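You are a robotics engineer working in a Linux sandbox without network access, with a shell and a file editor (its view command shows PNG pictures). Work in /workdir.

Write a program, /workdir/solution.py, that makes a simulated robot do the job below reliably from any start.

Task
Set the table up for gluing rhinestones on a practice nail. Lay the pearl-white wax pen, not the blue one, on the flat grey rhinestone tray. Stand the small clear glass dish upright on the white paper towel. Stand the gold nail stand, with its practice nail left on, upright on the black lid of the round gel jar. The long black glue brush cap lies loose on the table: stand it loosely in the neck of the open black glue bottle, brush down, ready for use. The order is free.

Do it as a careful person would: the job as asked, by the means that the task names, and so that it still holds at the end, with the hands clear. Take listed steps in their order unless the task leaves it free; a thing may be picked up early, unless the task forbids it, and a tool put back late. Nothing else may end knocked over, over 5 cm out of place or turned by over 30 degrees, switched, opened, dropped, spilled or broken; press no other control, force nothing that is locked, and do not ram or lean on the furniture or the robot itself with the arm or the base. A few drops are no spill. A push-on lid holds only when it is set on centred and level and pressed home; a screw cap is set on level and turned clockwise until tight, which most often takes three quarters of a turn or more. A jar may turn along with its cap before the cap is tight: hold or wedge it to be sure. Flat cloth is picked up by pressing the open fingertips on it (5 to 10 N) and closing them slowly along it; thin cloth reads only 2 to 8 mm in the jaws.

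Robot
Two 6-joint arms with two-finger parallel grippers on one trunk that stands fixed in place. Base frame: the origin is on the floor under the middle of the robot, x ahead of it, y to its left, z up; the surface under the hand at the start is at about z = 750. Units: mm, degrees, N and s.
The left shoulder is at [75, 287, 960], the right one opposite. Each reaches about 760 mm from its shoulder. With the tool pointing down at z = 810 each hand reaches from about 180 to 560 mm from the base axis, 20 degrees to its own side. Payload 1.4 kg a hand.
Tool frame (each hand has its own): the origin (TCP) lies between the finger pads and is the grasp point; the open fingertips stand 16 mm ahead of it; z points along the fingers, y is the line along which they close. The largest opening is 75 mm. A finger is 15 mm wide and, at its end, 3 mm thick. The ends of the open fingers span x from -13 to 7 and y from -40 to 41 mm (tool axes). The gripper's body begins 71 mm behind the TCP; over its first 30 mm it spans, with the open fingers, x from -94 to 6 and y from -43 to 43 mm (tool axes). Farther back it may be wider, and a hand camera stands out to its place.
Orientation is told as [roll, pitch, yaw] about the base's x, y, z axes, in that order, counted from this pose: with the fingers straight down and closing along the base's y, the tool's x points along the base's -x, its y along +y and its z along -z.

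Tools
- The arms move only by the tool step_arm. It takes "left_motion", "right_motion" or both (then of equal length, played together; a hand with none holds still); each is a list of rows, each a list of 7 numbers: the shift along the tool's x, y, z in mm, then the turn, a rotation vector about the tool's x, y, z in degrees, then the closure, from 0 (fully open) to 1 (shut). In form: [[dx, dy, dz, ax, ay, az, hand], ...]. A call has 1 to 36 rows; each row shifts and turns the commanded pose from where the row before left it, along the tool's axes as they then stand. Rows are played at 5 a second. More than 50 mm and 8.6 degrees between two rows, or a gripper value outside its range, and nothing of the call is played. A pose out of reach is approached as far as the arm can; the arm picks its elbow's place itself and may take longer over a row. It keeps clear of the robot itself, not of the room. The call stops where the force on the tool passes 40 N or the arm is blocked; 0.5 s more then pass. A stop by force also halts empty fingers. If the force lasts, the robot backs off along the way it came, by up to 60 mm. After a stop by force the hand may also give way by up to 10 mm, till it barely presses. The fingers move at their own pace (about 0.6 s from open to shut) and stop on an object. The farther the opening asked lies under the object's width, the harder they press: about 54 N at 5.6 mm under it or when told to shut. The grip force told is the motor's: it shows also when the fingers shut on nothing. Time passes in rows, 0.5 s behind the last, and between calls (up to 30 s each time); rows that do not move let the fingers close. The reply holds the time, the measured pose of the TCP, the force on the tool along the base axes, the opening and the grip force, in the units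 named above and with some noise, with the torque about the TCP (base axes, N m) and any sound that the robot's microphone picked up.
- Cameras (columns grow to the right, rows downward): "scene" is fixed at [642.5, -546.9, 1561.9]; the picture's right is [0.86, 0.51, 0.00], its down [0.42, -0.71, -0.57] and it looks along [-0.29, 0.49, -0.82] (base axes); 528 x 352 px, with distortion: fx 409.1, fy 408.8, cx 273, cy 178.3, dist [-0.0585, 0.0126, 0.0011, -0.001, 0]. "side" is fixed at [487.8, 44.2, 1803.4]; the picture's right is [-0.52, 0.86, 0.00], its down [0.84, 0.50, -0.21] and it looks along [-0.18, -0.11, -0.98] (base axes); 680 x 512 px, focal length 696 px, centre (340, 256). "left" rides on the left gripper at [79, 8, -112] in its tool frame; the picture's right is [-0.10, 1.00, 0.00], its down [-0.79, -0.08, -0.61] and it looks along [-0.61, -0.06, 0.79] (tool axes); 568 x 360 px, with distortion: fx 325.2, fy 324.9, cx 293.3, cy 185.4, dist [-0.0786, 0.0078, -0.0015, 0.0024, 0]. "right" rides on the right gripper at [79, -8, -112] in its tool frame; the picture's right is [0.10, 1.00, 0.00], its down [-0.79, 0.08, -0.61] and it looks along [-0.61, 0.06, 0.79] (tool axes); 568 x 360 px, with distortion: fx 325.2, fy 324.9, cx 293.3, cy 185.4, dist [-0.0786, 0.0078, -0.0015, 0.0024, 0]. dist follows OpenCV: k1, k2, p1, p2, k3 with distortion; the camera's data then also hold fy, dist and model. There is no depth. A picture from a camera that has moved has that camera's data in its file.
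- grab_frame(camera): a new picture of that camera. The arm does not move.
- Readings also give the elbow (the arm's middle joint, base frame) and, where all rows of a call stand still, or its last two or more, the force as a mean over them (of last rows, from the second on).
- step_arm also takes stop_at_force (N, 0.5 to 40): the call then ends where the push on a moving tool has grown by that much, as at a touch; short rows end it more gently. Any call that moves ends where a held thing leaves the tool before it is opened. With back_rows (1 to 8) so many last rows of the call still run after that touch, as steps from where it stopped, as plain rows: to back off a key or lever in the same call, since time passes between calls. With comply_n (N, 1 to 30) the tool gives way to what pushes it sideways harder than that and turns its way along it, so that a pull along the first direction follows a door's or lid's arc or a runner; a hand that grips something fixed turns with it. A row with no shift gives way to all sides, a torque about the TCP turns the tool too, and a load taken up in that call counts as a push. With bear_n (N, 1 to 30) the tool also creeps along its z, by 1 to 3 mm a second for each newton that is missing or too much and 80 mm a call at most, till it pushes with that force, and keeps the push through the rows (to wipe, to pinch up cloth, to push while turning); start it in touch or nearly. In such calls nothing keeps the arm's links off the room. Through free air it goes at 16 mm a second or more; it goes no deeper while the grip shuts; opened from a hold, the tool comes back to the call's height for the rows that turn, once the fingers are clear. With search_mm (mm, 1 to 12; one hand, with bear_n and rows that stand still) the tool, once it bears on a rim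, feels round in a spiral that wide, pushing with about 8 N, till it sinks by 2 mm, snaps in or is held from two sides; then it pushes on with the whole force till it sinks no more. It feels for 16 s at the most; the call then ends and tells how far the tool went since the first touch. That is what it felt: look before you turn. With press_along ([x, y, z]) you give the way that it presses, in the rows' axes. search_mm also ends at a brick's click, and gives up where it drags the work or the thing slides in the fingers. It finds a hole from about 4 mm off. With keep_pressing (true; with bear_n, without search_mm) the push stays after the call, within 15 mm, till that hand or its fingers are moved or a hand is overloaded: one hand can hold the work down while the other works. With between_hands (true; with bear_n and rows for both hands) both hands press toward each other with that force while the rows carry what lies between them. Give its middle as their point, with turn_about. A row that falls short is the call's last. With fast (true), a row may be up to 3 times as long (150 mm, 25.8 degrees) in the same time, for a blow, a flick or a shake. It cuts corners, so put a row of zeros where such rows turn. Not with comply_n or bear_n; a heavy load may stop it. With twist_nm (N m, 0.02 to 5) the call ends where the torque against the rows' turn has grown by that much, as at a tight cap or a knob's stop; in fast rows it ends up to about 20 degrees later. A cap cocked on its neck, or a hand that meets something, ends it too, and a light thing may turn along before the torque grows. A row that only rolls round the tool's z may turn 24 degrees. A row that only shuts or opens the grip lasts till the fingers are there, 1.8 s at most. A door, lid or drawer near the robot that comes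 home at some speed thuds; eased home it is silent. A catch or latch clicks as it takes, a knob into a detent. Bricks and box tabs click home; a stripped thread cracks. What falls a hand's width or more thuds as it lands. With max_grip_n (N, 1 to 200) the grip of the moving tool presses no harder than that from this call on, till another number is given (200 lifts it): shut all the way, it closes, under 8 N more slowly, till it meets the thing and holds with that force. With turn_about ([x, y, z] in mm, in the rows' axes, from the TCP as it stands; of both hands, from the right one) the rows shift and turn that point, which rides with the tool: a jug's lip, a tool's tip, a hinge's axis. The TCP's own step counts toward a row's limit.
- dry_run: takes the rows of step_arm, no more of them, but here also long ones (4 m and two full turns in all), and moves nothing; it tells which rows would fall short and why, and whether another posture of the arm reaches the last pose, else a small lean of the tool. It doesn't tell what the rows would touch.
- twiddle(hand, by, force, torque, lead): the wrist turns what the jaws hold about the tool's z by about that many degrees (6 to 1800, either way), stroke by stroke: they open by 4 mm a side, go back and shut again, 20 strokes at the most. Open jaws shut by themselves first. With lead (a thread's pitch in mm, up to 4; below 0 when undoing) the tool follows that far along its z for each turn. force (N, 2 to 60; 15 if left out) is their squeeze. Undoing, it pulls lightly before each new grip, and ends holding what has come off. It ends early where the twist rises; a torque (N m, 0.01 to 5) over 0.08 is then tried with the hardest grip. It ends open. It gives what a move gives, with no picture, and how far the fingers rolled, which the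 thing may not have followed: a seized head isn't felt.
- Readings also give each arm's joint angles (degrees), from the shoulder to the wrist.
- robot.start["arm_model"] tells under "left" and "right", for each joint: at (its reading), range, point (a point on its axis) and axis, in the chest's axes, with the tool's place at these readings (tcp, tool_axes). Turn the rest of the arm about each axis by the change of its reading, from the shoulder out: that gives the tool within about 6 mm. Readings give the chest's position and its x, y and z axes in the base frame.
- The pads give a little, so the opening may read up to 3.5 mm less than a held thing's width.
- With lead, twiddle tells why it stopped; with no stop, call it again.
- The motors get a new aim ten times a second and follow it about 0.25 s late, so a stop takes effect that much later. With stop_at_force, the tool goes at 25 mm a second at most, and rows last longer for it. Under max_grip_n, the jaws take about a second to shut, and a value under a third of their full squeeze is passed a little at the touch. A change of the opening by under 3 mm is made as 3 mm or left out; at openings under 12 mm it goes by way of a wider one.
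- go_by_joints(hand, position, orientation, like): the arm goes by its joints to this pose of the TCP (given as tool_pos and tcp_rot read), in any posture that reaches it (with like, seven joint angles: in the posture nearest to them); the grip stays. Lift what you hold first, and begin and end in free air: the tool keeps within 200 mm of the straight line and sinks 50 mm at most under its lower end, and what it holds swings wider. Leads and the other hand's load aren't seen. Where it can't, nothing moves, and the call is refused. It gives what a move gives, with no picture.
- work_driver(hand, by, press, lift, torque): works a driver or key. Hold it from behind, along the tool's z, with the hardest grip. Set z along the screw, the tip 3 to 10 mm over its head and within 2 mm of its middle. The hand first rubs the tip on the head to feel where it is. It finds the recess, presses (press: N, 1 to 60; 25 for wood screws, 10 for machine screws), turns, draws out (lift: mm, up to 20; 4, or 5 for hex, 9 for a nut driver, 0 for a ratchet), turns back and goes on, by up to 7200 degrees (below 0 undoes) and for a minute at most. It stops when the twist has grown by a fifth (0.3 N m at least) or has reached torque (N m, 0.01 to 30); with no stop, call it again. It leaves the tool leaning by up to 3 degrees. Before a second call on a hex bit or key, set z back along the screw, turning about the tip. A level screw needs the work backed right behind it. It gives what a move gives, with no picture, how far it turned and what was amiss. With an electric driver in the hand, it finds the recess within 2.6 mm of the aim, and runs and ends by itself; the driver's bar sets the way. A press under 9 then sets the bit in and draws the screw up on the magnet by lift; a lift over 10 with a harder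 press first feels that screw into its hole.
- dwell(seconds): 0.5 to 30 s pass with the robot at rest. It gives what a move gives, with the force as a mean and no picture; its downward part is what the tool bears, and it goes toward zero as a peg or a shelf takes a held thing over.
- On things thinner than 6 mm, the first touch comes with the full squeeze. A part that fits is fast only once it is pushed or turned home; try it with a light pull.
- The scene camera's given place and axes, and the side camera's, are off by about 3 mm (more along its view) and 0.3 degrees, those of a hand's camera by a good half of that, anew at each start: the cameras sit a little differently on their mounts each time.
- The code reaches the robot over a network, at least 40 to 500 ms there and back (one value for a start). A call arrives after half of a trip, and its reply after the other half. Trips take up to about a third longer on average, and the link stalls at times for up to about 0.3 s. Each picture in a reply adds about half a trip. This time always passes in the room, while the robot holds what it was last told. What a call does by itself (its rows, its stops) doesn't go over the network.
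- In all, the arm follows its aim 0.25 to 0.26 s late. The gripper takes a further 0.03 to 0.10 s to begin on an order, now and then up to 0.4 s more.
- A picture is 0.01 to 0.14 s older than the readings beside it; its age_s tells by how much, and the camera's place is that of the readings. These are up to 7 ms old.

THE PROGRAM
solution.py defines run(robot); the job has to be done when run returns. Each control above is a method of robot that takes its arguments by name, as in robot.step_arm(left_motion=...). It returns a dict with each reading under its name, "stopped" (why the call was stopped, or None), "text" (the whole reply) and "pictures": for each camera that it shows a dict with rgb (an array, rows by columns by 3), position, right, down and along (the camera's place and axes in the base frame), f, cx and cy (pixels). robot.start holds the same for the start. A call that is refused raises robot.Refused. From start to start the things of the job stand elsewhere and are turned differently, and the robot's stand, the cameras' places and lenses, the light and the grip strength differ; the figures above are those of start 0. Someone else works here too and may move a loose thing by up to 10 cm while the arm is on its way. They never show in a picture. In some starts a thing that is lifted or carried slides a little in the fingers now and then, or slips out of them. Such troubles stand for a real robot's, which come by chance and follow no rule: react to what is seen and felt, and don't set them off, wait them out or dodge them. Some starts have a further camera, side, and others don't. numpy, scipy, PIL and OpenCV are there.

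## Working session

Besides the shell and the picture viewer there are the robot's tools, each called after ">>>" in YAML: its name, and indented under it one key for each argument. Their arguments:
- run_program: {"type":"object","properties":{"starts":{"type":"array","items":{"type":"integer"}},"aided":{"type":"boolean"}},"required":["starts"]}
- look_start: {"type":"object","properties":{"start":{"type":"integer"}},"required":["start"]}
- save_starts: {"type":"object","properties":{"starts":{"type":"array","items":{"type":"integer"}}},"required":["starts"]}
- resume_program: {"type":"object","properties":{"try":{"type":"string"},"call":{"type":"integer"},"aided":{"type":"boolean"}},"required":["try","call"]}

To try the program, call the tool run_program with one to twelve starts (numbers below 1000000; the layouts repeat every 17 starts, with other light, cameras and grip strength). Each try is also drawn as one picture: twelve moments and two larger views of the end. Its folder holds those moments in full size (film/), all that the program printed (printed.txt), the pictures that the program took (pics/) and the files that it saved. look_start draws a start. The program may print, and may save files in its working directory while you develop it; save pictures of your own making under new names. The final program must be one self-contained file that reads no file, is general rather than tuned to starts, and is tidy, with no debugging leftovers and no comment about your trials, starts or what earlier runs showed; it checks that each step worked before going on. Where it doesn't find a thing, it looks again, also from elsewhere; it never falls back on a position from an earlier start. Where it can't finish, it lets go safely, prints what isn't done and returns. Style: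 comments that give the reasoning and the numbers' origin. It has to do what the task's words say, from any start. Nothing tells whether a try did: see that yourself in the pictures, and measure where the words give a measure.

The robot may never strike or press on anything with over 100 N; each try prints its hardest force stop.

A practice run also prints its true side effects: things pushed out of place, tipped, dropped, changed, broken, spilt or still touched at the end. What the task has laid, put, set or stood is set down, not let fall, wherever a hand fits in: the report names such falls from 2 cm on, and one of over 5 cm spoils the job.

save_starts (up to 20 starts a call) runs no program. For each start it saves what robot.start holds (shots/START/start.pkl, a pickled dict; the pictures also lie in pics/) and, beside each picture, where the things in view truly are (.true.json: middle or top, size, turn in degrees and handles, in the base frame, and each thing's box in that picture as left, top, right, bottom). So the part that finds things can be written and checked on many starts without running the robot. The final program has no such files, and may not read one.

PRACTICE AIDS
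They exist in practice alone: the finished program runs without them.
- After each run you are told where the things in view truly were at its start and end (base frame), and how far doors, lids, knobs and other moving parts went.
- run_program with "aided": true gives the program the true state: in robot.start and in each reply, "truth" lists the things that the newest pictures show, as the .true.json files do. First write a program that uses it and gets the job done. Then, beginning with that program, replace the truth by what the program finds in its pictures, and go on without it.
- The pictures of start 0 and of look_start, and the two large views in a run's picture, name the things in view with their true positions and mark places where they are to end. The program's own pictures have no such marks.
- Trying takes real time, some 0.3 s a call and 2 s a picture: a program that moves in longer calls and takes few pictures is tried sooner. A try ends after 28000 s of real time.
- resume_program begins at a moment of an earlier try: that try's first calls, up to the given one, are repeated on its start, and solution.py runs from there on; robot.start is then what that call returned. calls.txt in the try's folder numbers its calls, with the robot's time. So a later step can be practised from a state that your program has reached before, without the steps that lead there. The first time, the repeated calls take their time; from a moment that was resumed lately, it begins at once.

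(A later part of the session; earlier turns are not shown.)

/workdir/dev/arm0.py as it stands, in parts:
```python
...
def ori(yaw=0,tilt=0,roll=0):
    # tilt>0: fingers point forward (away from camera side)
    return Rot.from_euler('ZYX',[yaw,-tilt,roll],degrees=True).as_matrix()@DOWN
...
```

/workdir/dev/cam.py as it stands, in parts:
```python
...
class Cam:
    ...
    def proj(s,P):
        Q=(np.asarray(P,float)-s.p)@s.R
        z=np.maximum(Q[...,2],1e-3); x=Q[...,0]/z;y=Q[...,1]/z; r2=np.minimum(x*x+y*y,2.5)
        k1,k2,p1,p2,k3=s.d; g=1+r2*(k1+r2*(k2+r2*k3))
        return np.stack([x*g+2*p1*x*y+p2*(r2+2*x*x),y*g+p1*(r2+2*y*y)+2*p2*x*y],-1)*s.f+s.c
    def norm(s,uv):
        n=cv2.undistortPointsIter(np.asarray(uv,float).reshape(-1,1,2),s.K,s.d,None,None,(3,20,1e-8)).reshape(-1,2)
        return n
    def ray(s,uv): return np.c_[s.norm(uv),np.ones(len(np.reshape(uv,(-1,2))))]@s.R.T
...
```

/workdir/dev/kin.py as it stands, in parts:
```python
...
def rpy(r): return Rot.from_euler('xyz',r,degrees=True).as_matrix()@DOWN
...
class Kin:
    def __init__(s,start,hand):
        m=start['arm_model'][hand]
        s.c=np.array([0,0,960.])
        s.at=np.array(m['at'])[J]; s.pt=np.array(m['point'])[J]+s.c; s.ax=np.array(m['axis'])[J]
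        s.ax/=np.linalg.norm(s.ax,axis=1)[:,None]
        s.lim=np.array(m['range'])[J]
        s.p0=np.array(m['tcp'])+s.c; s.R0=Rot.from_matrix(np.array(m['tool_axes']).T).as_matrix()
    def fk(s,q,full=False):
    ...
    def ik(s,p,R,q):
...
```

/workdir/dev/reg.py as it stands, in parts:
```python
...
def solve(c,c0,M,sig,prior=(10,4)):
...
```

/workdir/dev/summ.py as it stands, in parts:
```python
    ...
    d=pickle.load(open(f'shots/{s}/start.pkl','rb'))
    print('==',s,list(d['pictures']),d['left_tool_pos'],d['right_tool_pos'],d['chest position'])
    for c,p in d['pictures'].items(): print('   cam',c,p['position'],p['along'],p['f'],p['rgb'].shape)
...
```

View /workdir/v/a.png

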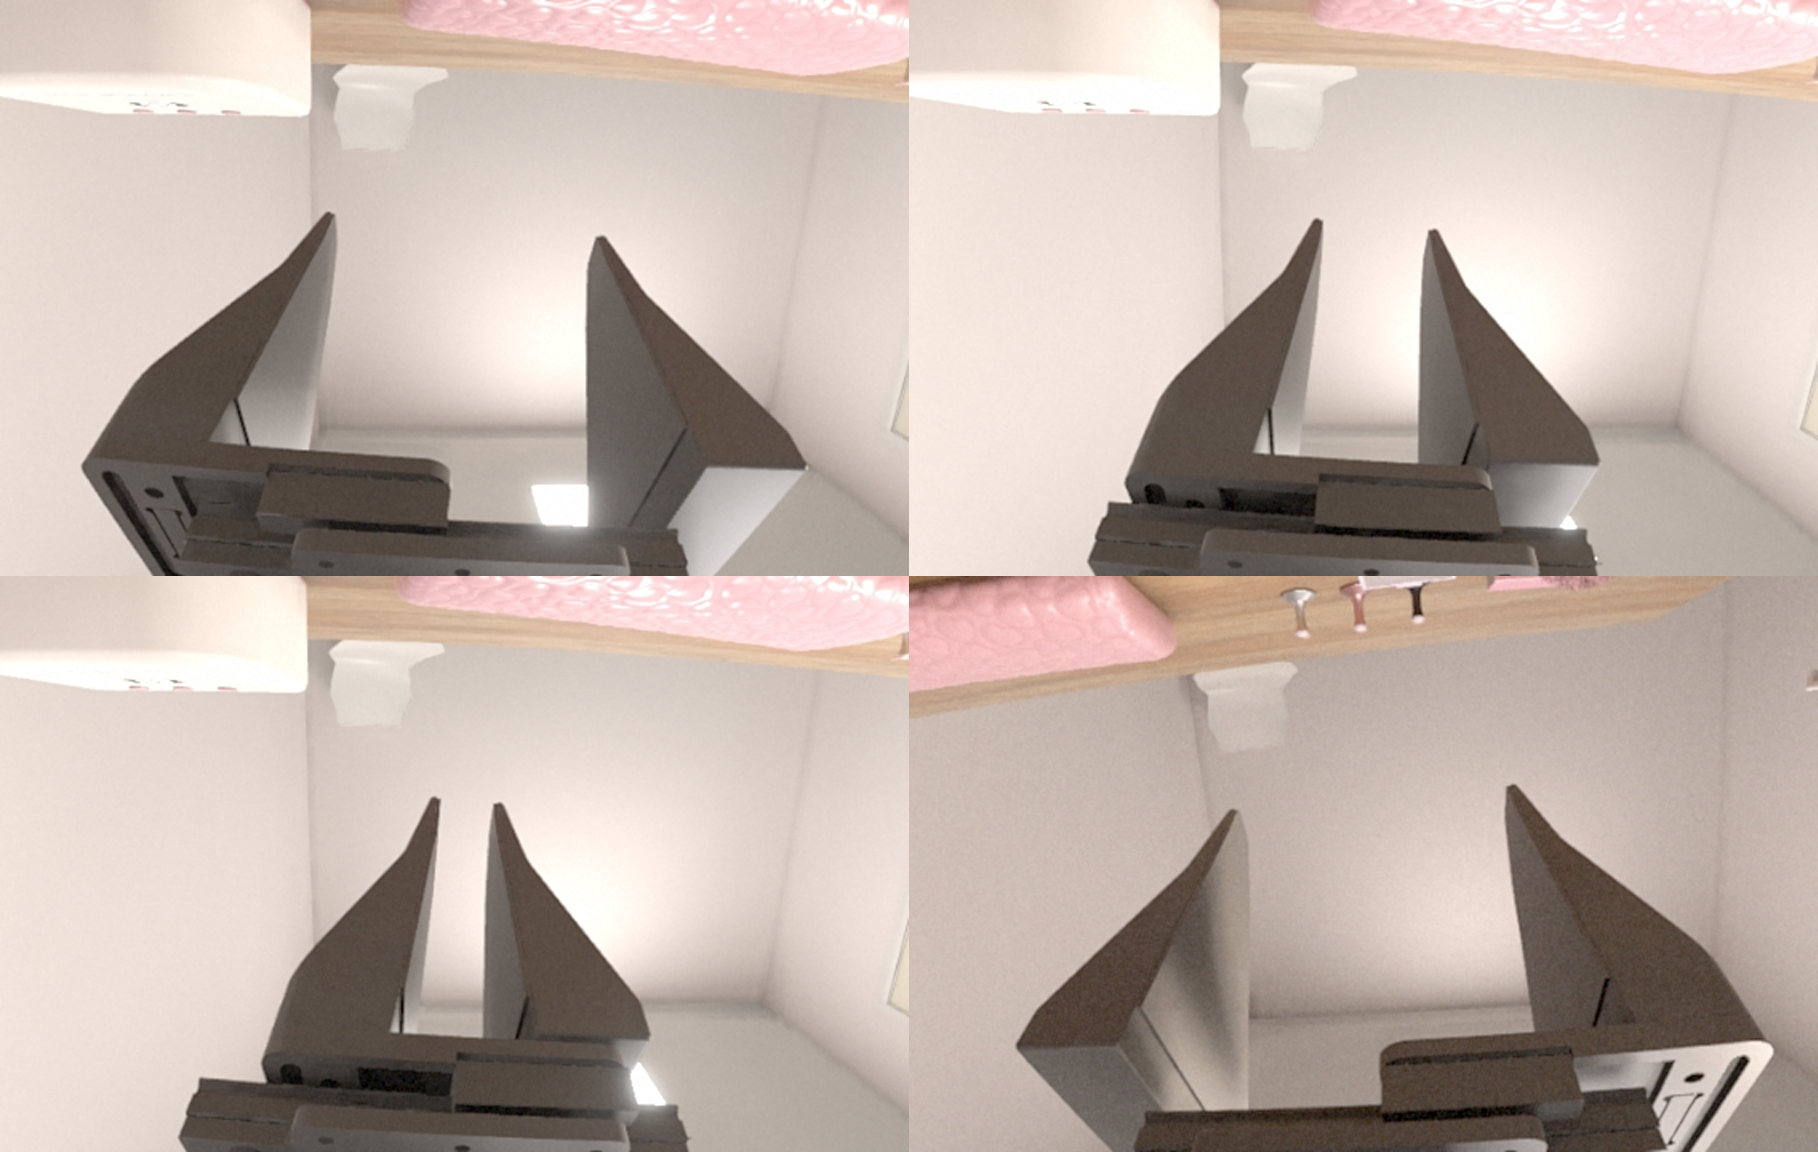

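```bash
cd /workdir/dev; cat > an5.py <<'E'
import pickle,sys,cv2
from kin import *
from cam import *
np.set_printoptions(precision=1,suppress=True,linewidth=190)
D=pickle.load(open('runs/005_start6/log.pkl','rb'))
P=[e for e in D['log'] if e['kind']=='pic']
def toolcam(pic,r,h):
    c=Cam(pic); R=rpy(r[h+'_tcp_rot']); c.p=R.T@(c.p-r[h+'_tool_pos']); c.R=R.T@c.R; return c
c=toolcam(P[5]['pic'],P[5]['r'],'right')
pts={'Ltip':(-1,(330,212),(408,219),(435,222)),'Lkink':(-1,(280,268),(376,271),(404,279)),'Lsh':(-1,(137,381),(262,385),(298,390)),'Lcorner':(-1,(84,466),(217,483),(263,488)),'Lridge':(-1,(236,398),(359,407),(400,411)),'Lroot':(-1,(209,441),(345,453),(390,457)),
'Rtip':(1,(601,237),(524,230),(498,227)),'Rkink':(1,(645,295),(557,287),(527,284)),'Rsh':(1,(789,430),(682,432),(641,425)),'Rcorner':(1,(805,465),(690,463),(650,462)),'Rin':(1,(706,467),(594,463),(553,463)),'Rridge':(1,(686,428),(567,424),(526,421))}
for n,(sg,*uv) in pts.items():
    A=np.zeros((3,3));b=np.zeros(3)
    for w,u in zip((74.9,30,14.8),uv):
        d=c.ray((np.array(u)+.5)/1.6-.5)[0];d/=np.linalg.norm(d);M=np.eye(3)-np.outer(d,d);A+=M;b+=M@(c.p-[0,sg*w/2,0])
    print(n,np.linalg.solve(A,b))
# silhouette of the inner face's far edge, on the plane y=+-w/2
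for sg,us in ((-1,[(333,214),(336,225),(336,243),(328,320),(311,448)]),(1,[(597,238),(591,248),(588,260),(588,400),(588,525)])):
    for u in us:
        d=c.ray((np.array(u)+.5)/1.6-.5)[0]; print(sg,c.p+d*(sg*37.45-c.p[1])/d[1])
# finger tip pixel against the given mount
for s in range(17):
    d=pickle.load(open(f'../shots/{s}/start.pkl','rb')); o=[]
    for h in ('right','left'):
        c=toolcam(d['pictures'][h],d,h); g=c.rgb[...,0].astype(float)
        for sg in (-1,1):
            u=c.proj([2,sg*38.5,14]); x,y=np.round(u).astype(int); w=cv2.resize(g[y-10:y+11,x-10:x+11],None,fx=4,fy=4,interpolation=cv2.INTER_CUBIC)
            m=w<(np.median(w[:12])+w[-8:].min())/2; n,l=cv2.connectedComponents(m.astype('u1')); m=l==l[-2,w[-2].argmin()]
            yy,xx=np.nonzero(m); t=yy.min(); tip=np.array([x-10+(xx[yy<t+5].mean()+.5)/4-.5,y-10+t/4-.5]); o+=[tip,tip-u]
    print(s,*o)
E
python3 an5.py
```

```text
Ltip [ 4.8 -2.  18.9]
Lkink [  5.8  -7.6 -10.8]
Lsh [  6.1 -23.2 -48.9]
Lcorner [  2.4 -25.3 -66.3]
Lridge [  4.2  -4.8 -50.2]
Lroot [  5.7  -5.4 -61.2]
Rtip [ 5.6  1.1 16.6]
Rkink [ 5.3  7.2 -9.6]
Rsh [  5.1  25.2 -51.4]
Rcorner [  4.7  24.8 -58.8]
Rin [ -1.9   9.4 -55.1]
Rridge [  6.3   3.  -52.6]
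-1 [  7.2 -37.5  14.1]
-1 [  2.2 -37.5  16.8]
-1 [ -3.  -37.5  15.3]
-1 [-18.7 -37.5  -0.7]
-1 [-38.4 -37.5 -29.8]
1 [ 5.2 37.5 16.3]
1 [ 0.  37.5 19.1]
1 [-4.1 37.5 18.7]
1 [-29.5  37.5 -14.6]
1 [-49.1  37.5 -41.7]
0 [210.  133.5] [  2.6 -10.8] [366.9 147.5] [ -8.7 -10.9] [206.9 146.5] [ -2.  -10.1] [380.4 132.5] [  3.3 -10.1]
1 [210.9 133.5] [  1.4 -10.5] [380.5 147.5] [  2.9 -10.5] [211.2 148.2] [ 1.  -9.3] [381.7 133.5] [ 3.2 -9.9]
2 [209.1 131.5] [ -1.3 -10. ] [381.3 145.5] [  1.4 -10.1] [203.3 145.5] [ -8.2 -10.4] [381.5 131.5] [  1.2 -10. ]
3 [205.4 134.8] [ -5.7 -10.7] [377.3 150.2] [-1.8 -8.8] [213.  148.5] [  1.9 -10.7] [380.7 135.2] [ 1.6 -9.5]
4 [208.8 134.8] [ 0.  -6.8] [379.3 149.5] [ 1.3 -6.2] [208.4 149. ] [-2.6 -8.1] [379.8 134. ] [ 0.3 -8.8]
5 [206.4 134.5] [ -2.7 -10.9] [378.1 148.5] [  0.8 -10.7] [203.6 147.5] [ -7.2 -10.8] [378.  133.5] [ -0.7 -10.5]
6 [205.  132.5] [ -0.7 -10.2] [375.5 146.5] [  1.3 -10.3] [202.4 146.5] [ -6.1 -10.3] [377.4 132.5] [  0.3 -10. ]
7 [201.5 134.5] [ -6.3 -10.6] [378.  148.5] [  2.1 -10.4] [209.5 148.5] [  0.2 -10. ] [381.8 133.5] [  4.3 -10.8]
8 [207.  133.8] [-2.8 -7.9] [380.  148.8] [ 1.2 -7.1] [206.3 146.5] [ -3.9 -10.2] [379.3 131.5] [  0.2 -10.9]
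9 [203.3 132.5] [ -3.4 -10.3] [379.8 146.5] [  4.3 -10.3] [208.2 153. ] [-1.1 -4. ] [379.5 138.2] [ 1.4 -4.7]
10 [205.8 134.2] [-3.6 -9. ] [371.2 146.5] [ -6.7 -10.7] [205.2 147.5] [-5.1 -9.7] [379.7 132.5] [  1.6 -10.5]
11 [204.8 134.5] [ -5.3 -10.3] [378.  148.5] [ -0.  -10.2] [208.  150.5] [-2.2 -7.8] [380.7 136. ] [ 2.4 -8.1]
12 [206.3 135.5] [ -1.4 -10.7] [379.9 149.5] [  4.1 -10.5] [208.2 152. ] [-1.2 -6.5] [380.5 137.2] [ 3.  -6.8]
13 [199.2 131.5] [ -7.2 -10.5] [375.1 145.5] [ -0.6 -10.4] [209.  146.5] [ -0.5 -10.3] [382.4 131.5] [  4.1 -10.9]
14 [204.6 133.5] [ -2. -11.] [367.7 148.5] [ -7.6 -10.3] [204.2 146.5] [ -5.3 -10.3] [383.  132.5] [  5.1 -10.3]
15 [204.3 134.5] [ -3.8 -10.9] [380.4 148.5] [  4.2 -10.9] [215.2 148.2] [ 5.7 -9.2] [384.1 133.5] [ 6.7 -9.9]
16 [204.  134.2] [-3.6 -7.5] [371.2 145.5] [ -5.6 -10.4] [202.8 146.5] [ -6.7 -10.1] [379.9 131.5] [  1.6 -10.8]
```

```bash
cd /workdir/dev; cat > an6.py <<'E'
import pickle,sys,cv2
from kin import *
from cam import *
np.set_printoptions(precision=1,suppress=True,linewidth=190)
def toolcam(pic,r,h):
    c=Cam(pic); R=rpy(r[h+'_tcp_rot']); c.p=R.T@(c.p-r[h+'_tool_pos']); c.R=R.T@c.R; return c
rows=[];M={'right':[],'left':[]}
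for s in range(17):
    d=pickle.load(open(f'../shots/{s}/start.pkl','rb')); o=[]
    for h in ('right','left'):
        c=toolcam(d['pictures'][h],d,h); g=c.rgb[...,0].astype(float); M[h].append(np.r_[c.p,Rot.from_matrix(c.R).as_rotvec(degrees=True)])
        for sg in (-1,1):
            u=c.proj([5.5,sg*38.5,16.5]); x,y=np.round(u).astype(int); w=cv2.resize(g[y-8:y+9,x-8:x+9],None,fx=4,fy=4,interpolation=cv2.INTER_CUBIC)
            m=w<(np.median(w[:12])+w[-8:].min())/2; n,l=cv2.connectedComponents(m.astype('u1')); m=l==l[-2,w[-2].argmin()]
            yy,xx=np.nonzero(m); t=yy.min(); tip=np.array([x-8+(xx[yy<t+5].mean()+.5)/4-.5,y-8+t/4-.5]); o+=[*tip,*(tip-u)]
    rows.append(o)
rows=np.array(rows); print(rows[:8]); med=np.median(rows,0); print(med); print(1.48*np.median(abs(rows-med),0))
np.set_printoptions(precision=2)
for h in M: print(np.mean(M[h],0),np.std(M[h],0))
E
python3 an6.py
```

```text
[[210.  132.8   2.   -2.  367.9 146.5  -8.5  -2.6 207.  146.8  -1.1  -0.6 380.6 131.5   4.2  -1.5]
 [210.9 133.2   0.7  -1.2 380.2 148.    1.9  -0.7 211.3 148.2   1.8  -0.  381.7 133.5   3.9  -0.3]
 [208.8 130.8  -2.2  -1.1 381.1 145.5   0.4  -0.7 203.9 144.8  -6.8  -1.9 381.7 128.8   2.   -3.2]
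 [205.4 135.   -6.3  -0.9 377.3 150.2  -2.5   0.5 214.  145.8   3.6  -4.2 380.8 135.    2.4  -0.2]
 [208.8 134.8  -0.7   2.8 379.4 149.5   0.6   3.2 208.4 149.   -1.8   1.2 379.8 133.8   1.    0.6]
 [205.9 132.5  -3.9  -3.4 378.3 147.8   0.2  -2.2 202.9 145.2  -7.1  -3.8 378.  130.5   0.1  -3.9]
 [204.7 131.8  -1.7  -1.4 375.2 146.8   0.2  -0.7 202.2 145.   -5.5  -2.5 377.2 129.5   0.9  -3.4]
 [201.5 131.2  -7.   -4.3 384.2 141.5   7.5  -8.1 209.3 147.5   0.7  -1.7 382.2 132.2   5.4  -2.5]]
[205.3 132.8  -3.9  -1.5 379.4 146.8   0.4  -2.2 208.2 146.8  -1.2  -1.7 380.6 132.    2.4  -1.5]
[2.3 2.2 2.5 2.8 2.5 3.  4.2 3.9 4.6 2.6 4.5 2.2 1.5 3.7 2.1 2.7]
[  79.13   -7.76 -111.88  -30.57  -27.72   81.11] [0.72 0.64 0.15 0.07 0.07 0.05]
[  79.06    7.91 -112.16  -28.42  -31.38   91.79] [0.39 0.36 0.16 0.07 0.07 0.06]
```

```bash
cd /workdir/dev; cat > an7.py <<'E'
import pickle
from kin import *
exec(open('arm0.py').read())
d=pickle.load(open('../shots/0/start.pkl','rb')); k=Kin(d,'right')
k.lim[3]=[-78,78];k.lim[2]=[20,165]
for z in (768,800,840,890,930,960,1000):
    o=[]
    for t in (-15,0,10,20,30,45,70,90):
        ok=[r for r in range(100,760,10) if k.ik(np.array([60+r,-300,z]),ori(0,t),[0,30,80,40,90,0])[1]<0.5]
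        o.append(f'{t}:{min(ok)}-{max(ok)}' if ok else f'{t}:-')
    print(z,*o)
E
python3 an7.py
```

```text
768 -15:100-410 0:100-480 10:140-530 20:180-570 30:230-610 45:290-670 70:450-740 90:630-750
800 -15:100-390 0:100-480 10:120-520 20:170-560 30:210-610 45:290-670 70:410-740 90:610-750
840 -15:100-370 0:100-460 10:100-510 20:110-560 30:170-600 45:260-660 70:360-740 90:590-750
890 -15:100-320 0:100-430 10:100-490 20:100-540 30:100-590 45:120-650 70:350-740 90:550-750
930 -15:100-250 0:100-390 10:100-470 20:100-530 30:100-570 45:100-640 70:320-730 90:480-750
960 -15:- 0:110-350 10:100-440 20:100-510 30:100-560 45:100-630 70:270-730 90:390-750
1000 -15:- 0:- 10:150-390 20:110-480 30:100-540 45:100-610 70:170-710 90:360-750
```

```bash
mkdir -p /workdir/src; cd /workdir/src; cat > a_core.py <<'E'
import cv2
import numpy as np
from scipy.spatial.transform import Rotation

TABLE = 750.0                       # height of the table top; defines the height of the world frame
UP = np.array([0.0, 0.0, 1.0])
DOWN = np.diag([-1.0, 1.0, -1.0])   # tool axes with the fingers straight down, closing along y


# ---------------------------------------------------------------------------------------------
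# Geometry. A pose is a 4 x 4 matrix; lengths are in mm and angles in degrees.
# ---------------------------------------------------------------------------------------------

def unit(v):
    return v / (np.linalg.norm(v, axis=-1, keepdims=True) + 1e-12)


def turn(rotvec):
    return cv2.Rodrigues(np.radians(np.asarray(rotvec, float)))[0]


def turn_of(rot):
    return Rotation.from_matrix(rot).as_rotvec(degrees=True)


def pose(position, rot):
    m = np.eye(4)
    m[:3, :3], m[:3, 3] = rot, position
    return m


def apply(m, points):
    return np.asarray(points, float) @ m[:3, :3].T + m[:3, 3]


def nudged(m, delta):
    """The pose shifted by delta[:3] and turned about its own origin by delta[3:] (world axes)."""
    return pose(m[:3, 3] + delta[:3], turn(delta[3:]) @ m[:3, :3])


def raised(m, height):
    return pose(m[:3, 3] + height * UP, m[:3, :3])


def gap(a, b):
    """The nudge that takes pose b to pose a."""
    return np.r_[a[:3, 3] - b[:3, 3], turn_of(a[:3, :3] @ b[:3, :3].T)]


def attitude(heading, tilt=0.0, roll=0.0):
    """Tool axes for a hand that faces `heading`, its fingers tilted that way from straight down."""
    return turn([0, 0, heading]) @ turn([0, -tilt, 0]) @ turn([roll, 0, 0]) @ DOWN


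def level(heading):
    return np.array([np.cos(np.radians(heading)), np.sin(np.radians(heading)), 0.0])


def bearing(v):
    return np.degrees(np.arctan2(v[1], v[0]))


def wrap(angle, period=360.0):
    return (angle + period / 2) % period - period / 2


# ---------------------------------------------------------------------------------------------
# Kinematics, and the difference between what the motors read and where the hand truly is.
# ---------------------------------------------------------------------------------------------

JOINTS = [0, 1, 3, 4, 5, 6]         # the third of the seven readings is a dummy


class Chain:
    """One arm's kinematics from the robot's own model, with an error model learnt in the run."""

    # Spread of the errors: joint zeros, base shift, tool shift, base tilt, tool turn, joint gains
    # (degrees per 100 degrees). The wrist carries most of the 2 to 6 degrees of the manual.
    SPREAD = np.r_[0.7, 0.7, 0.7, 4, 3, 3, [25] * 3, [2] * 3, [0.3] * 2, [0.3] * 3, [0.8] * 6]

    def __init__(self, start, side):
        model = start["arm_model"][side]
        chest = pose(start["chest position"], np.transpose(start["chest axes"]))
        self.home = np.array(model["at"])[JOINTS]
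        self.points = apply(chest, np.array(model["point"])[JOINTS])
        self.axes = unit(np.array(model["axis"])[JOINTS] @ chest[:3, :3].T)
        axes = Rotation.from_matrix(np.transpose(model["tool_axes"])).as_matrix()
        self.tool = chest @ pose(model["tcp"], axes)
        # A joint meets its stop by its true angle, so keep the error's worth away from each end.
        margin = np.array([5, 5, 12, 10, 8, 8])
        self.low, self.high = np.array(model["range"])[JOINTS].T + [margin, -margin]
        self.error = np.zeros(len(self.SPREAD))
        self.information = np.diag(self.SPREAD ** -2.0)

    def links(self, q):
        """The tool's pose, and a point and the axis of each joint."""
        m, points, axes = np.eye(4), [], []
        for point, axis, angle in zip(self.points, self.axes, q - self.home):
            points.append(apply(m, point))
            axes.append(m[:3, :3] @ axis)
            rot = turn(axis * angle)
            m = m @ pose(point - rot @ point, rot)
        return m @ self.tool, np.array(points), np.array(axes)

    def read(self, q):
        """The pose that the robot reads at these joint angles."""
        return self.links(q)[0]

    def true(self, q, error=None):
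        """The pose that the tool truly has at these readings."""
        e = self.error if error is None else error
        m = self.read(q + e[:6] + e[17:] * (q - self.home) / 100) @ pose(e[9:12], turn(e[14:17]))
        base, lean = self.points[0], turn([e[12], e[13], 0])
        return pose(base - lean @ base + e[6:9], lean) @ m

    def sensitivity(self, q, mount):
        """How the pose of something mounted on the tool changes with each error (6 rows)."""
        here = self.true(q) @ mount
        steps = 0.01 * np.eye(len(self.error))
        return np.transpose([gap(self.true(q, self.error + s) @ mount, here) for s in steps]) / 0.01

    def solve(self, goal, q, forward=None, bounded=True):
        """Joint readings, found from q on, that put the tool at goal; and the miss in mm."""
        forward = forward or self.true
        weight = np.array([1, 1, 1, 3, 3, 3.0])     # a degree counts as 3 mm
        for _ in range(40):
            miss = gap(goal, forward(q)) * weight
            tool, points, axes = self.links(q)
            jacobian = np.vstack([np.radians(np.cross(axes, tool[:3, 3] - points)).T, axes.T])
            jacobian *= weight[:, None]
            step = np.linalg.solve(jacobian.T @ jacobian + 0.01 * np.eye(6), jacobian.T @ miss)
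            new = q + step * min(1.0, 20 / (np.abs(step).max() + 1e-9))
            new = np.clip(new, self.low, self.high) if bounded else new
            q, moved = new, np.abs(new - q).max()
            if moved < 0.005:
                break
        return q, np.linalg.norm(miss)


# ---------------------------------------------------------------------------------------------
# Pictures.
# ---------------------------------------------------------------------------------------------

# Outline of the finger on the +y side, in tool axes with y counted from its gripping face: two
# convex pieces (slim tip, thick root), measured from the hand cameras' pictures.
FINGER = [np.array([[6, 0, 16.5], [6, 3, 16.5], [-3, 0, 16.5], [-3, 3, 16.5],
                    [6, 0, -10], [6, 8, -10], [-27, 0, -10], [-27, 8, -10]]),
          np.array([[6, 0, -10], [6, 8, -10], [-27, 0, -10], [-27, 8, -10], [6, 3, -50], [6, 25, -50],
                    [6, 3, -68], [6, 26, -68], [-70, 0, -68], [-70, 26, -68]])]
RAIL = np.array([[x, y, z] for x in (7, -60) for y in (-45, 45) for z in (-59, -80)], float)


def finger_pieces(opening):
    return [(piece + [0, opening / 2, 0]) * [1, side, 1] for side in (-1, 1) for piece in FINGER]


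def sample(image, uv):
    """Bilinear look-up at any array of pixel positions; NaN outside the picture."""
    flat = np.clip(uv.reshape(-1, 2), -9, 9999).astype(np.float32)
    count = len(flat)
    flat = np.pad(flat, ((0, -count % 1024), (0, 0))).reshape(-1, 1024, 2)
    values = cv2.remap(image, flat, None, cv2.INTER_LINEAR, borderValue=(np.nan,) * 4)
    return values.reshape(-1, *image.shape[2:])[:count].reshape(uv.shape[:-1] + image.shape[2:])


class View:
    """An undistorted hand-camera picture with the camera's pose (x right, y down, z ahead)."""

    BORDER = 16     # pixels added all round, to hold the corners that undistorting pushes out

    def __init__(self, picture, side, q, opening, mount, tool):
        self.side, self.q, self.opening, self.mount = side, q, opening, mount
        self.pose = tool @ mount
        given = np.array([[picture["f"], 0, picture["cx"]],
                          [0, picture.get("fy", picture["f"]), picture["cy"]], [0, 0, 1.0]])
        self.lens = given + self.BORDER * np.array([[0, 0, 1], [0, 0, 1], [0, 0, 0]])
        size = tuple(np.array(picture["rgb"].shape[1::-1]) + 2 * self.BORDER)
        distortion = np.array(picture.get("dist", np.zeros(5)), float)
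        maps = cv2.initUndistortRectifyMap(given, distortion, None, self.lens, size, cv2.CV_32FC1)
        self.rgb = cv2.remap(picture["rgb"], *maps, cv2.INTER_CUBIC, borderMode=cv2.BORDER_REPLICATE)
        self.framed = cv2.remap(np.ones(picture["rgb"].shape[:2], np.uint8), *maps, cv2.INTER_NEAREST) > 0
        self.clear = self.framed.copy()
        for piece in finger_pieces(opening) + [RAIL]:
            self.hide(apply(tool, piece), 3)
        self.cache = {}

    @property
    def eye(self):
        return self.pose[:3, 3]

    @property
    def tool(self):
        return self.pose @ np.linalg.inv(self.mount)

    def project(self, points):
        local = (np.asarray(points, float) - self.eye) @ self.pose[:3, :3]
        return (local / np.maximum(local[..., 2:], 1.0)) @ self.lens[:2].T

    def rays(self, uv):
        return np.c_[uv, np.ones(len(uv))] @ np.linalg.inv(self.lens).T @ self.pose[:3, :3].T

    def hide(self, points, margin):
        """Leave out what the convex hull of these points covers."""
        hull = cv2.convexHull(np.clip(self.project(points), -5000, 5000).round().astype(np.int32))
        mask = cv2.fillConvexPoly(np.zeros(self.clear.shape, np.uint8), hull, 1)
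        self.clear &= cv2.polylines(mask, [hull], True, 1, 2 * margin) == 0

    def wood(self):
        """Pixels with the orange-brown of the table, under any of the cameras' colour casts."""
        r, g, b = cv2.split(cv2.GaussianBlur(self.rgb.astype(np.float32), (0, 0), 1.0) + 1)
        return (self.clear & (g > 0.5 * r) & (g < 0.92 * r) & (b > 0.36 * g) & (b < 0.88 * g)
                & (r > 50) & (g < 235))

    def flatten(self, image, pitch, height=TABLE, border=0.0):
        """The image as it falls on a level plane: rows run along x and columns along y of AREA."""
        corner = np.r_[AREA[0], height] - self.eye
        grid = self.lens @ self.pose[:3, :3].T @ np.transpose([[0, pitch, 0], [pitch, 0, 0], corner])
        rows, columns = ((AREA[1] - AREA[0]) / pitch).astype(int)
        flat = cv2.warpPerspective(image, grid, (columns, rows), borderValue=(border,) * 4,
                                   flags=cv2.INTER_LINEAR | cv2.WARP_INVERSE_MAP)
        behind = np.add.outer(np.arange(rows) * grid[2, 1], np.arange(columns) * grid[2, 0]) < 1 - grid[2, 2]
        flat[behind] = border
        return flat


# ---------------------------------------------------------------------------------------------
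# The table's wood grain as the reference for the cameras' true poses.
# ---------------------------------------------------------------------------------------------

AREA = np.array([[150.0, -580.0], [760.0, 620.0]])      # all of the table that the hands can reach


def grain(view):
    """The view's wood grain on a 1 mm grid with its contrast evened out, and a weight for each cell."""
    bright = np.log(view.rgb[..., 1].astype(np.float32) + 0.5 * view.rgb[..., 0] + 10).astype(np.float32)
    wood = cv2.erode(view.wood().astype(np.float32), np.ones((3, 3)))
    x, y = (np.arange(AREA[0, k], AREA[1, k], dtype=np.float32) - view.eye[k] for k in (0, 1))
    height = view.eye[2] - TABLE
    pixel = (np.add.outer(x * x, y * y) + height ** 2) / (height * view.lens[0, 0])     # its length, mm
    mask = ((view.flatten(wood, 1.0) > 0.99) & (pixel < 2.6)).astype(np.float32)

    def smooth(image, sigma):
        return cv2.GaussianBlur(image * mask, (0, 0), sigma) / (cv2.GaussianBlur(mask, (0, 0), sigma) + 1e-4)

    flat = view.flatten(bright, 1.0)
    band = smooth(flat, 1.0) - smooth(flat, 5.0)        # drops pixel noise, and shadows and sheen
    band *= mask / np.sqrt(smooth(band * band, 4.0) + 0.008 ** 2)
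    return band, (mask / np.maximum(pixel, 0.8) ** 2).astype(np.float32)


def match_grain(a, b, reach):
    """Places (n x 2 x 2) of 40 mm patches of grain a and where they lie, within reach, in grain b."""
    half, pairs = 20, []
    edge = half + reach
    cover = np.minimum(*(cv2.blur((g[1] > 0).astype(np.float32), (2 * half, 2 * half)) for g in (a, b)))
    for i, j in np.argwhere(cover[edge:-edge:half, edge:-edge:half] > 0.5) * half + edge:
        patch = np.s_[i - half:i + half, j - half:j + half]
        fit = cv2.matchTemplate(b[0][i - edge:i + edge, j - edge:j + edge], a[0][patch], cv2.TM_CCORR_NORMED)
        u, v = np.unravel_index(fit.argmax(), fit.shape)
        if fit[u, v] < 0.35 or min(u, v) == 0 or max(u, v) == 2 * reach:
            continue
        s = fit[u - 1:u + 2, v - 1:v + 2]               # a parabola through the peak refines it
        mixed = (s[0, 0] + s[2, 2] - s[0, 2] - s[2, 0]) / 4
        bend = -np.array([[s[0, 1] + s[2, 1] - 2 * s[1, 1], mixed], [mixed, s[1, 0] + s[1, 2] - 2 * s[1, 1]]])
        if np.linalg.eigvalsh(bend)[0] > 1e-3:
            fine = np.linalg.solve(bend, [(s[2, 1] - s[0, 1]) / 2, (s[1, 2] - s[1, 0]) / 2])
            place = AREA[0] + [i - half, j - half] + np.argwhere(a[1][patch] > 0).mean(0)
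            pairs.append([place, place + [u - reach, v - reach] + np.clip(fine, -1, 1)])
    pairs = np.array(pairs, np.float32).reshape(-1, 2, 2)
    if len(pairs) < 8:
        return pairs[:0]
    agree = cv2.findHomography(pairs[:, 0], pairs[:, 1], cv2.RANSAC, 2.0)[1].ravel() > 0
    return pairs[agree] if agree.sum() >= max(8, 0.3 * len(pairs)) else pairs[:0]


def sight_lines(view, places):
    """Places on the table as directions in the camera's own axes, which a new pose doesn't change."""
    return (np.c_[places, np.full(len(places), TABLE)] - view.eye) @ view.pose[:3, :3]


def footfalls(view, lines):
    """Where sight lines meet the table, and how that moves with a nudge of the camera (n x 2 x 6)."""
    rays = lines @ view.pose[:3, :3].T
    rays *= (TABLE - view.eye[2]) / rays[:, 2:]
    moves = np.concatenate([np.broadcast_to(np.eye(3), (len(rays), 3, 3)),
                            np.radians(np.cross(np.eye(3), rays[:, None]))], 1)
    slides = moves[..., :2] - moves[..., 2:] * (rays[:, :2] / rays[:, 2:])[:, None]
    return view.eye[:2] + rays[:, :2], slides.transpose(0, 2, 1)


class TableMap:
    """Builds a map of the grain from a survey, then locates each new picture on it."""

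    MATCH = 0.7                                         # scatter of a patch match, mm
    PLAY = np.array([0.6, 0.6, 0.5, 0.1, 0.1, 0.12])    # what the error model leaves open, mm and degrees

    def __init__(self, chains):
        self.chains, self.views, self.ties = chains, [], {}
        self.total = self.weight = 0

    def add(self, view):
        """Take a survey picture in: tie it to the earlier ones and adjust them all."""
        self.views.append(view)
        view.cache["grain"] = grain(view)
        for earlier in range(len(self.views) - 1):
            self.tie(len(self.views) - 1, earlier, 20)
        self.adjust()
        for each in self.views:
            if np.abs(gap(each.pose, each.cache.get("drawn", np.eye(4)))).max() > 0.7:
                each.cache.update(grain=grain(each), drawn=each.pose)

    def tie(self, i, j, reach):
        a, b = self.views[i], self.views[j]
        pairs = match_grain(a.cache["grain"], b.cache["grain"], reach)
        self.ties.pop((i, j), None)
        if len(pairs):
            self.ties[i, j] = [sight_lines(v, pairs[:, k]) for k, v in enumerate((a, b))]

    def adjust(self):
        """Bundle adjustment of the survey's camera poses together with both arms' errors."""
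        count, size = len(self.views), len(Chain.SPREAD)
        at = {side: 6 * count + k * size + np.arange(size) for k, side in enumerate(self.chains)}
        for scale in (8, 3, 1, 1, 1):                   # outliers are shut out step by step
            normal = np.zeros((6 * count + 2 * size,) * 2)
            pull = np.zeros(len(normal))

            def observe(index, jacobian, miss, weight):
                jacobian = jacobian * weight[:, None]
                normal[np.ix_(index, index)] += jacobian.T @ jacobian
                pull[index] -= jacobian.T @ (miss * weight)

            for (i, j), lines in self.ties.items():
                (a, da), (b, db) = footfalls(self.views[i], lines[0]), footfalls(self.views[j], lines[1])
                weight = 1 / np.hypot(scale * self.MATCH, np.linalg.norm(a - b, axis=1))
                observe(np.r_[6 * i:6 * i + 6, 6 * j:6 * j + 6], np.dstack([da, -db]).reshape(-1, 12),
                        (a - b).ravel(), np.repeat(weight, 2))
            for i, view in enumerate(self.views):
                chain = self.chains[view.side]
                observe(np.r_[6 * i:6 * i + 6, at[view.side]],
                        np.c_[np.eye(6), -chain.sensitivity(view.q, view.mount)],
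                        gap(view.pose, chain.true(view.q) @ view.mount), 1 / self.PLAY)
            for side, chain in self.chains.items():
                observe(at[side], np.eye(size), chain.error, 1 / Chain.SPREAD)
                # The fingertips lie within some millimetres of their reading: that anchors the map.
                observe(at[side], chain.sensitivity(chain.home, np.eye(4))[:3],
                        gap(chain.true(chain.home), chain.read(chain.home))[:3], np.full(3, 1 / 4))
            covariance = np.linalg.inv(normal)
            step = covariance @ pull
            for i, view in enumerate(self.views):
                view.pose = nudged(view.pose, step[6 * i:6 * i + 6])
            for side, chain in self.chains.items():
                chain.error = chain.error + step[at[side]]
                chain.information = np.linalg.inv(covariance[np.ix_(at[side], at[side])])

    def finish(self):
        """Match all survey pictures once more at their adjusted poses, and fuse them into the map."""
        for view in self.views:
            view.cache["grain"] = grain(view)
        for i in range(len(self.views)):
            for j in range(i):
                self.tie(i, j, 4)
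        self.adjust()
        for view in self.views:
            view.cache.clear()
            self.draw(grain(view))

    def draw(self, piece):
        self.total, self.weight = self.total + piece[0] * piece[1], self.weight + piece[1]

    def locate(self, view):
        """Refine a new picture's pose on the map and learn from it. Tells whether that worked."""
        chain, expected = self.chains[view.side], view.pose
        known = self.total / (self.weight + 1e-3), self.weight
        sensitivity = chain.sensitivity(view.q, view.mount)
        spread = sensitivity @ np.linalg.solve(chain.information, sensitivity.T)
        prior = np.linalg.inv(spread + np.diag((2 * self.PLAY) ** 2))
        for reach in (12, 4):
            piece = grain(view)
            pairs = match_grain(piece, known, reach)
            if not len(pairs):
                view.pose = expected
                return False
            lines = sight_lines(view, pairs[:, 0])
            for scale in (4, 2, 1, 1):
                places, slides = footfalls(view, lines)
                miss = places - pairs[:, 1]
                weight = np.repeat(1 / np.hypot(scale * self.MATCH, np.linalg.norm(miss, axis=1)), 2)
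                jacobian = slides.reshape(-1, 6) * weight[:, None]
                seen = jacobian.T @ jacobian
                pull = jacobian.T @ (miss.ravel() * weight) + prior @ gap(view.pose, expected)
                view.pose = nudged(view.pose, -np.linalg.solve(seen + prior, pull))
            if np.median(np.linalg.norm(pairs[:, 0] - pairs[:, 1], axis=1)) < 1.0:
                break
        trust = np.linalg.inv(np.linalg.inv(seen + 1e-3 * np.eye(6)) + np.diag(self.PLAY ** 2))
        chain.information = chain.information + sensitivity.T @ trust @ sensitivity
        chain.error = chain.error + np.linalg.solve(chain.information,
                                                    sensitivity.T @ trust @ gap(view.pose, expected))
        self.draw(grain(view))
        return True
E
cd ../dev; cat > t_ba.py <<'E'
import sys,pickle,time
exec(open('../src/a_core.py').read())
np.set_printoptions(precision=2,suppress=True,linewidth=190,sign=' ',floatmode='fixed')
def reading(r,h): return pose(r[h+'_tool_pos'],Rotation.from_euler('xyz',r[h+'_tcp_rot'],degrees=True).as_matrix()@DOWN)
def mk(ch,pic,r,h):
    m=reading(r,h); q=ch.solve(m,np.array(r[h+'_joint angles'])[JOINTS],ch.read,False)[0]
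    cam=pose(pic['position'],Rotation.from_matrix(np.transpose([pic['right'],pic['down'],pic['along']])).as_matrix())
    if not hasattr(ch,'mount'): ch.mount=np.linalg.inv(m)@cam
    return View(pic,h,q,r[h+'_width'],ch.mount,ch.true(q))
if __name__=='__main__':
    run=sys.argv[1]
    D=pickle.load(open(run+'/log.pkl','rb')); S=D['start']
    ch={h:Chain(S,h) for h in ('right','left')}; T=TableMap(ch)
    old=pickle.load(open(run+'/poses.pkl','rb'))['poses']
    P=[dict(cam=h,pic=S['pictures'][h],r=S) for h in ('right','left')]+[e for e in D['log'] if e['kind']=='pic' and e['cam'] in ch]
    t=time.time()
    for o in old:
        e=P[o['k']]; v=mk(ch[e['cam']],e['pic'],e['r'],e['cam']); v.pose=pose(o['p'],o['R']); T.views.append(v)
    T.finish(); print(time.time()-t,len(T.ties)); T.finish()
    for h in ch:
        print(h,ch[h].error); print('  sd ',np.sqrt(np.diag(np.linalg.inv(ch[h].information))))
        r=np.array([gap(v.pose,ch[h].true(v.q)@v.mount) for v in T.views if v.side==h]); print('  res',r.std(0),abs(r).max(0))
    pickle.dump([(v.side,v.q,v.pose,v.mount) for v in T.views],open(run+'/ba.pkl','wb'))
E
(python3 t_ba.py runs/004_start6 & python3 t_ba.py runs/004_start1; wait);  python3 t_ba.py runs/004_start11
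```

```text
48.32258224487305 812
right [ -0.38  -0.32   0.69   3.26  -1.31  -1.47  13.57   9.25 -20.27  -3.08   1.05  -4.65  -0.06  -1.14   0.26  -0.19  -0.03  -1.34  -1.06  -2.30  -2.34  -1.28  -0.21]
  sd  [ 0.33  0.15  0.20  0.21  0.06  0.30  3.36  3.06  1.28  0.31  0.36  0.59  0.06  0.08  0.05  0.05  0.30  0.15  0.25  0.21  0.17  0.30  0.08]
  res [ 1.06  1.20  0.77  0.11  0.15  0.18] [ 2.48  3.18  1.82  0.31  0.48  0.40]
left [ -0.10   0.05   1.14   0.17   0.77   1.71   0.09  -2.18 -15.21  -2.53  -1.02  -4.06   0.25  -1.13   0.13  -0.07   0.00  -2.16  -1.91  -2.80  -2.20  -0.80  -0.41]
  sd  [ 0.33  0.17  0.25  0.25  0.07  0.30  3.23  3.10  1.38  0.30  0.31  0.53  0.07  0.09  0.04  0.04  0.30  0.18  0.24  0.20  0.19  0.18  0.07]
  res [ 0.77  1.20  0.46  0.10  0.12  0.21] [ 1.52  2.69  0.71  0.16  0.28  0.37]
47.78208136558533 800
right [ -0.74   0.00   0.24  -0.25  -3.55   1.99  -0.35  -1.95 -19.80  -2.78   0.30  -4.93  -0.16  -1.16   0.17  -0.27   0.01  -1.97  -1.69  -2.67  -2.02  -0.83  -0.10]
  sd  [ 0.32  0.16  0.26  0.28  0.07  0.30  3.35  3.13  1.62  0.30  0.33  0.61  0.07  0.08  0.04  0.04  0.30  0.16  0.25  0.21  0.18  0.22  0.07]
  res [ 0.81  1.17  0.52  0.08  0.11  0.22] [ 1.83  2.39  1.01  0.16  0.24  0.47]
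left [ -0.92  -0.16   0.76   0.18  -1.94  -1.68   1.99  -7.48 -14.19  -4.73   0.75  -0.83   0.12  -0.83   0.06  -0.22   0.00  -1.44  -1.69  -2.80  -2.23  -1.07  -0.15]
  sd  [ 0.32  0.14  0.29  0.31  0.06  0.30  3.22  3.11  1.72  0.30  0.32  0.59  0.05  0.06  0.04  0.05  0.30  0.13  0.24  0.22  0.18  0.20  0.07]
  res [ 0.78  1.13  0.61  0.09  0.13  0.21] [ 2.23  2.05  1.17  0.21  0.30  0.47]
34.80212759971619 561
right [ -0.11   1.48  -1.17   7.25   0.51   0.21  19.60  12.57 -16.67  -3.79   0.54  -2.19   0.93  -0.35  -0.28  -0.14  -0.01  -2.07  -3.26  -3.70  -3.83  -2.18   0.00]
  sd  [ 0.35  0.18  0.30  0.30  0.09  0.31  3.28  3.13  1.58  0.33  0.36  0.70  0.08  0.11  0.05  0.05  0.30  0.19  0.25  0.23  0.23  0.28  0.09]
  res [ 1.93  1.93  3.26  0.13  0.23  0.25] [  7.16   3.91  12.08   0.26   0.47   0.57]
left [  0.28  -0.18   1.50  -1.77  -0.29  -1.61  -2.78   2.73 -12.44  -1.84  -0.43  -2.70  -0.02  -1.25  -0.30  -0.25   0.02  -1.11  -1.04  -2.23  -1.84  -1.00  -0.04]
  sd  [ 0.35  0.16  0.27  0.27  0.06  0.30  3.43  3.19  1.47  0.28  0.32  0.50  0.06  0.07  0.04  0.04  0.30  0.13  0.26  0.22  0.15  0.19  0.07]
  res [ 0.66  0.71  0.53  0.10  0.08  0.14] [ 1.53  1.58  1.41  0.23  0.19  0.29]
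```

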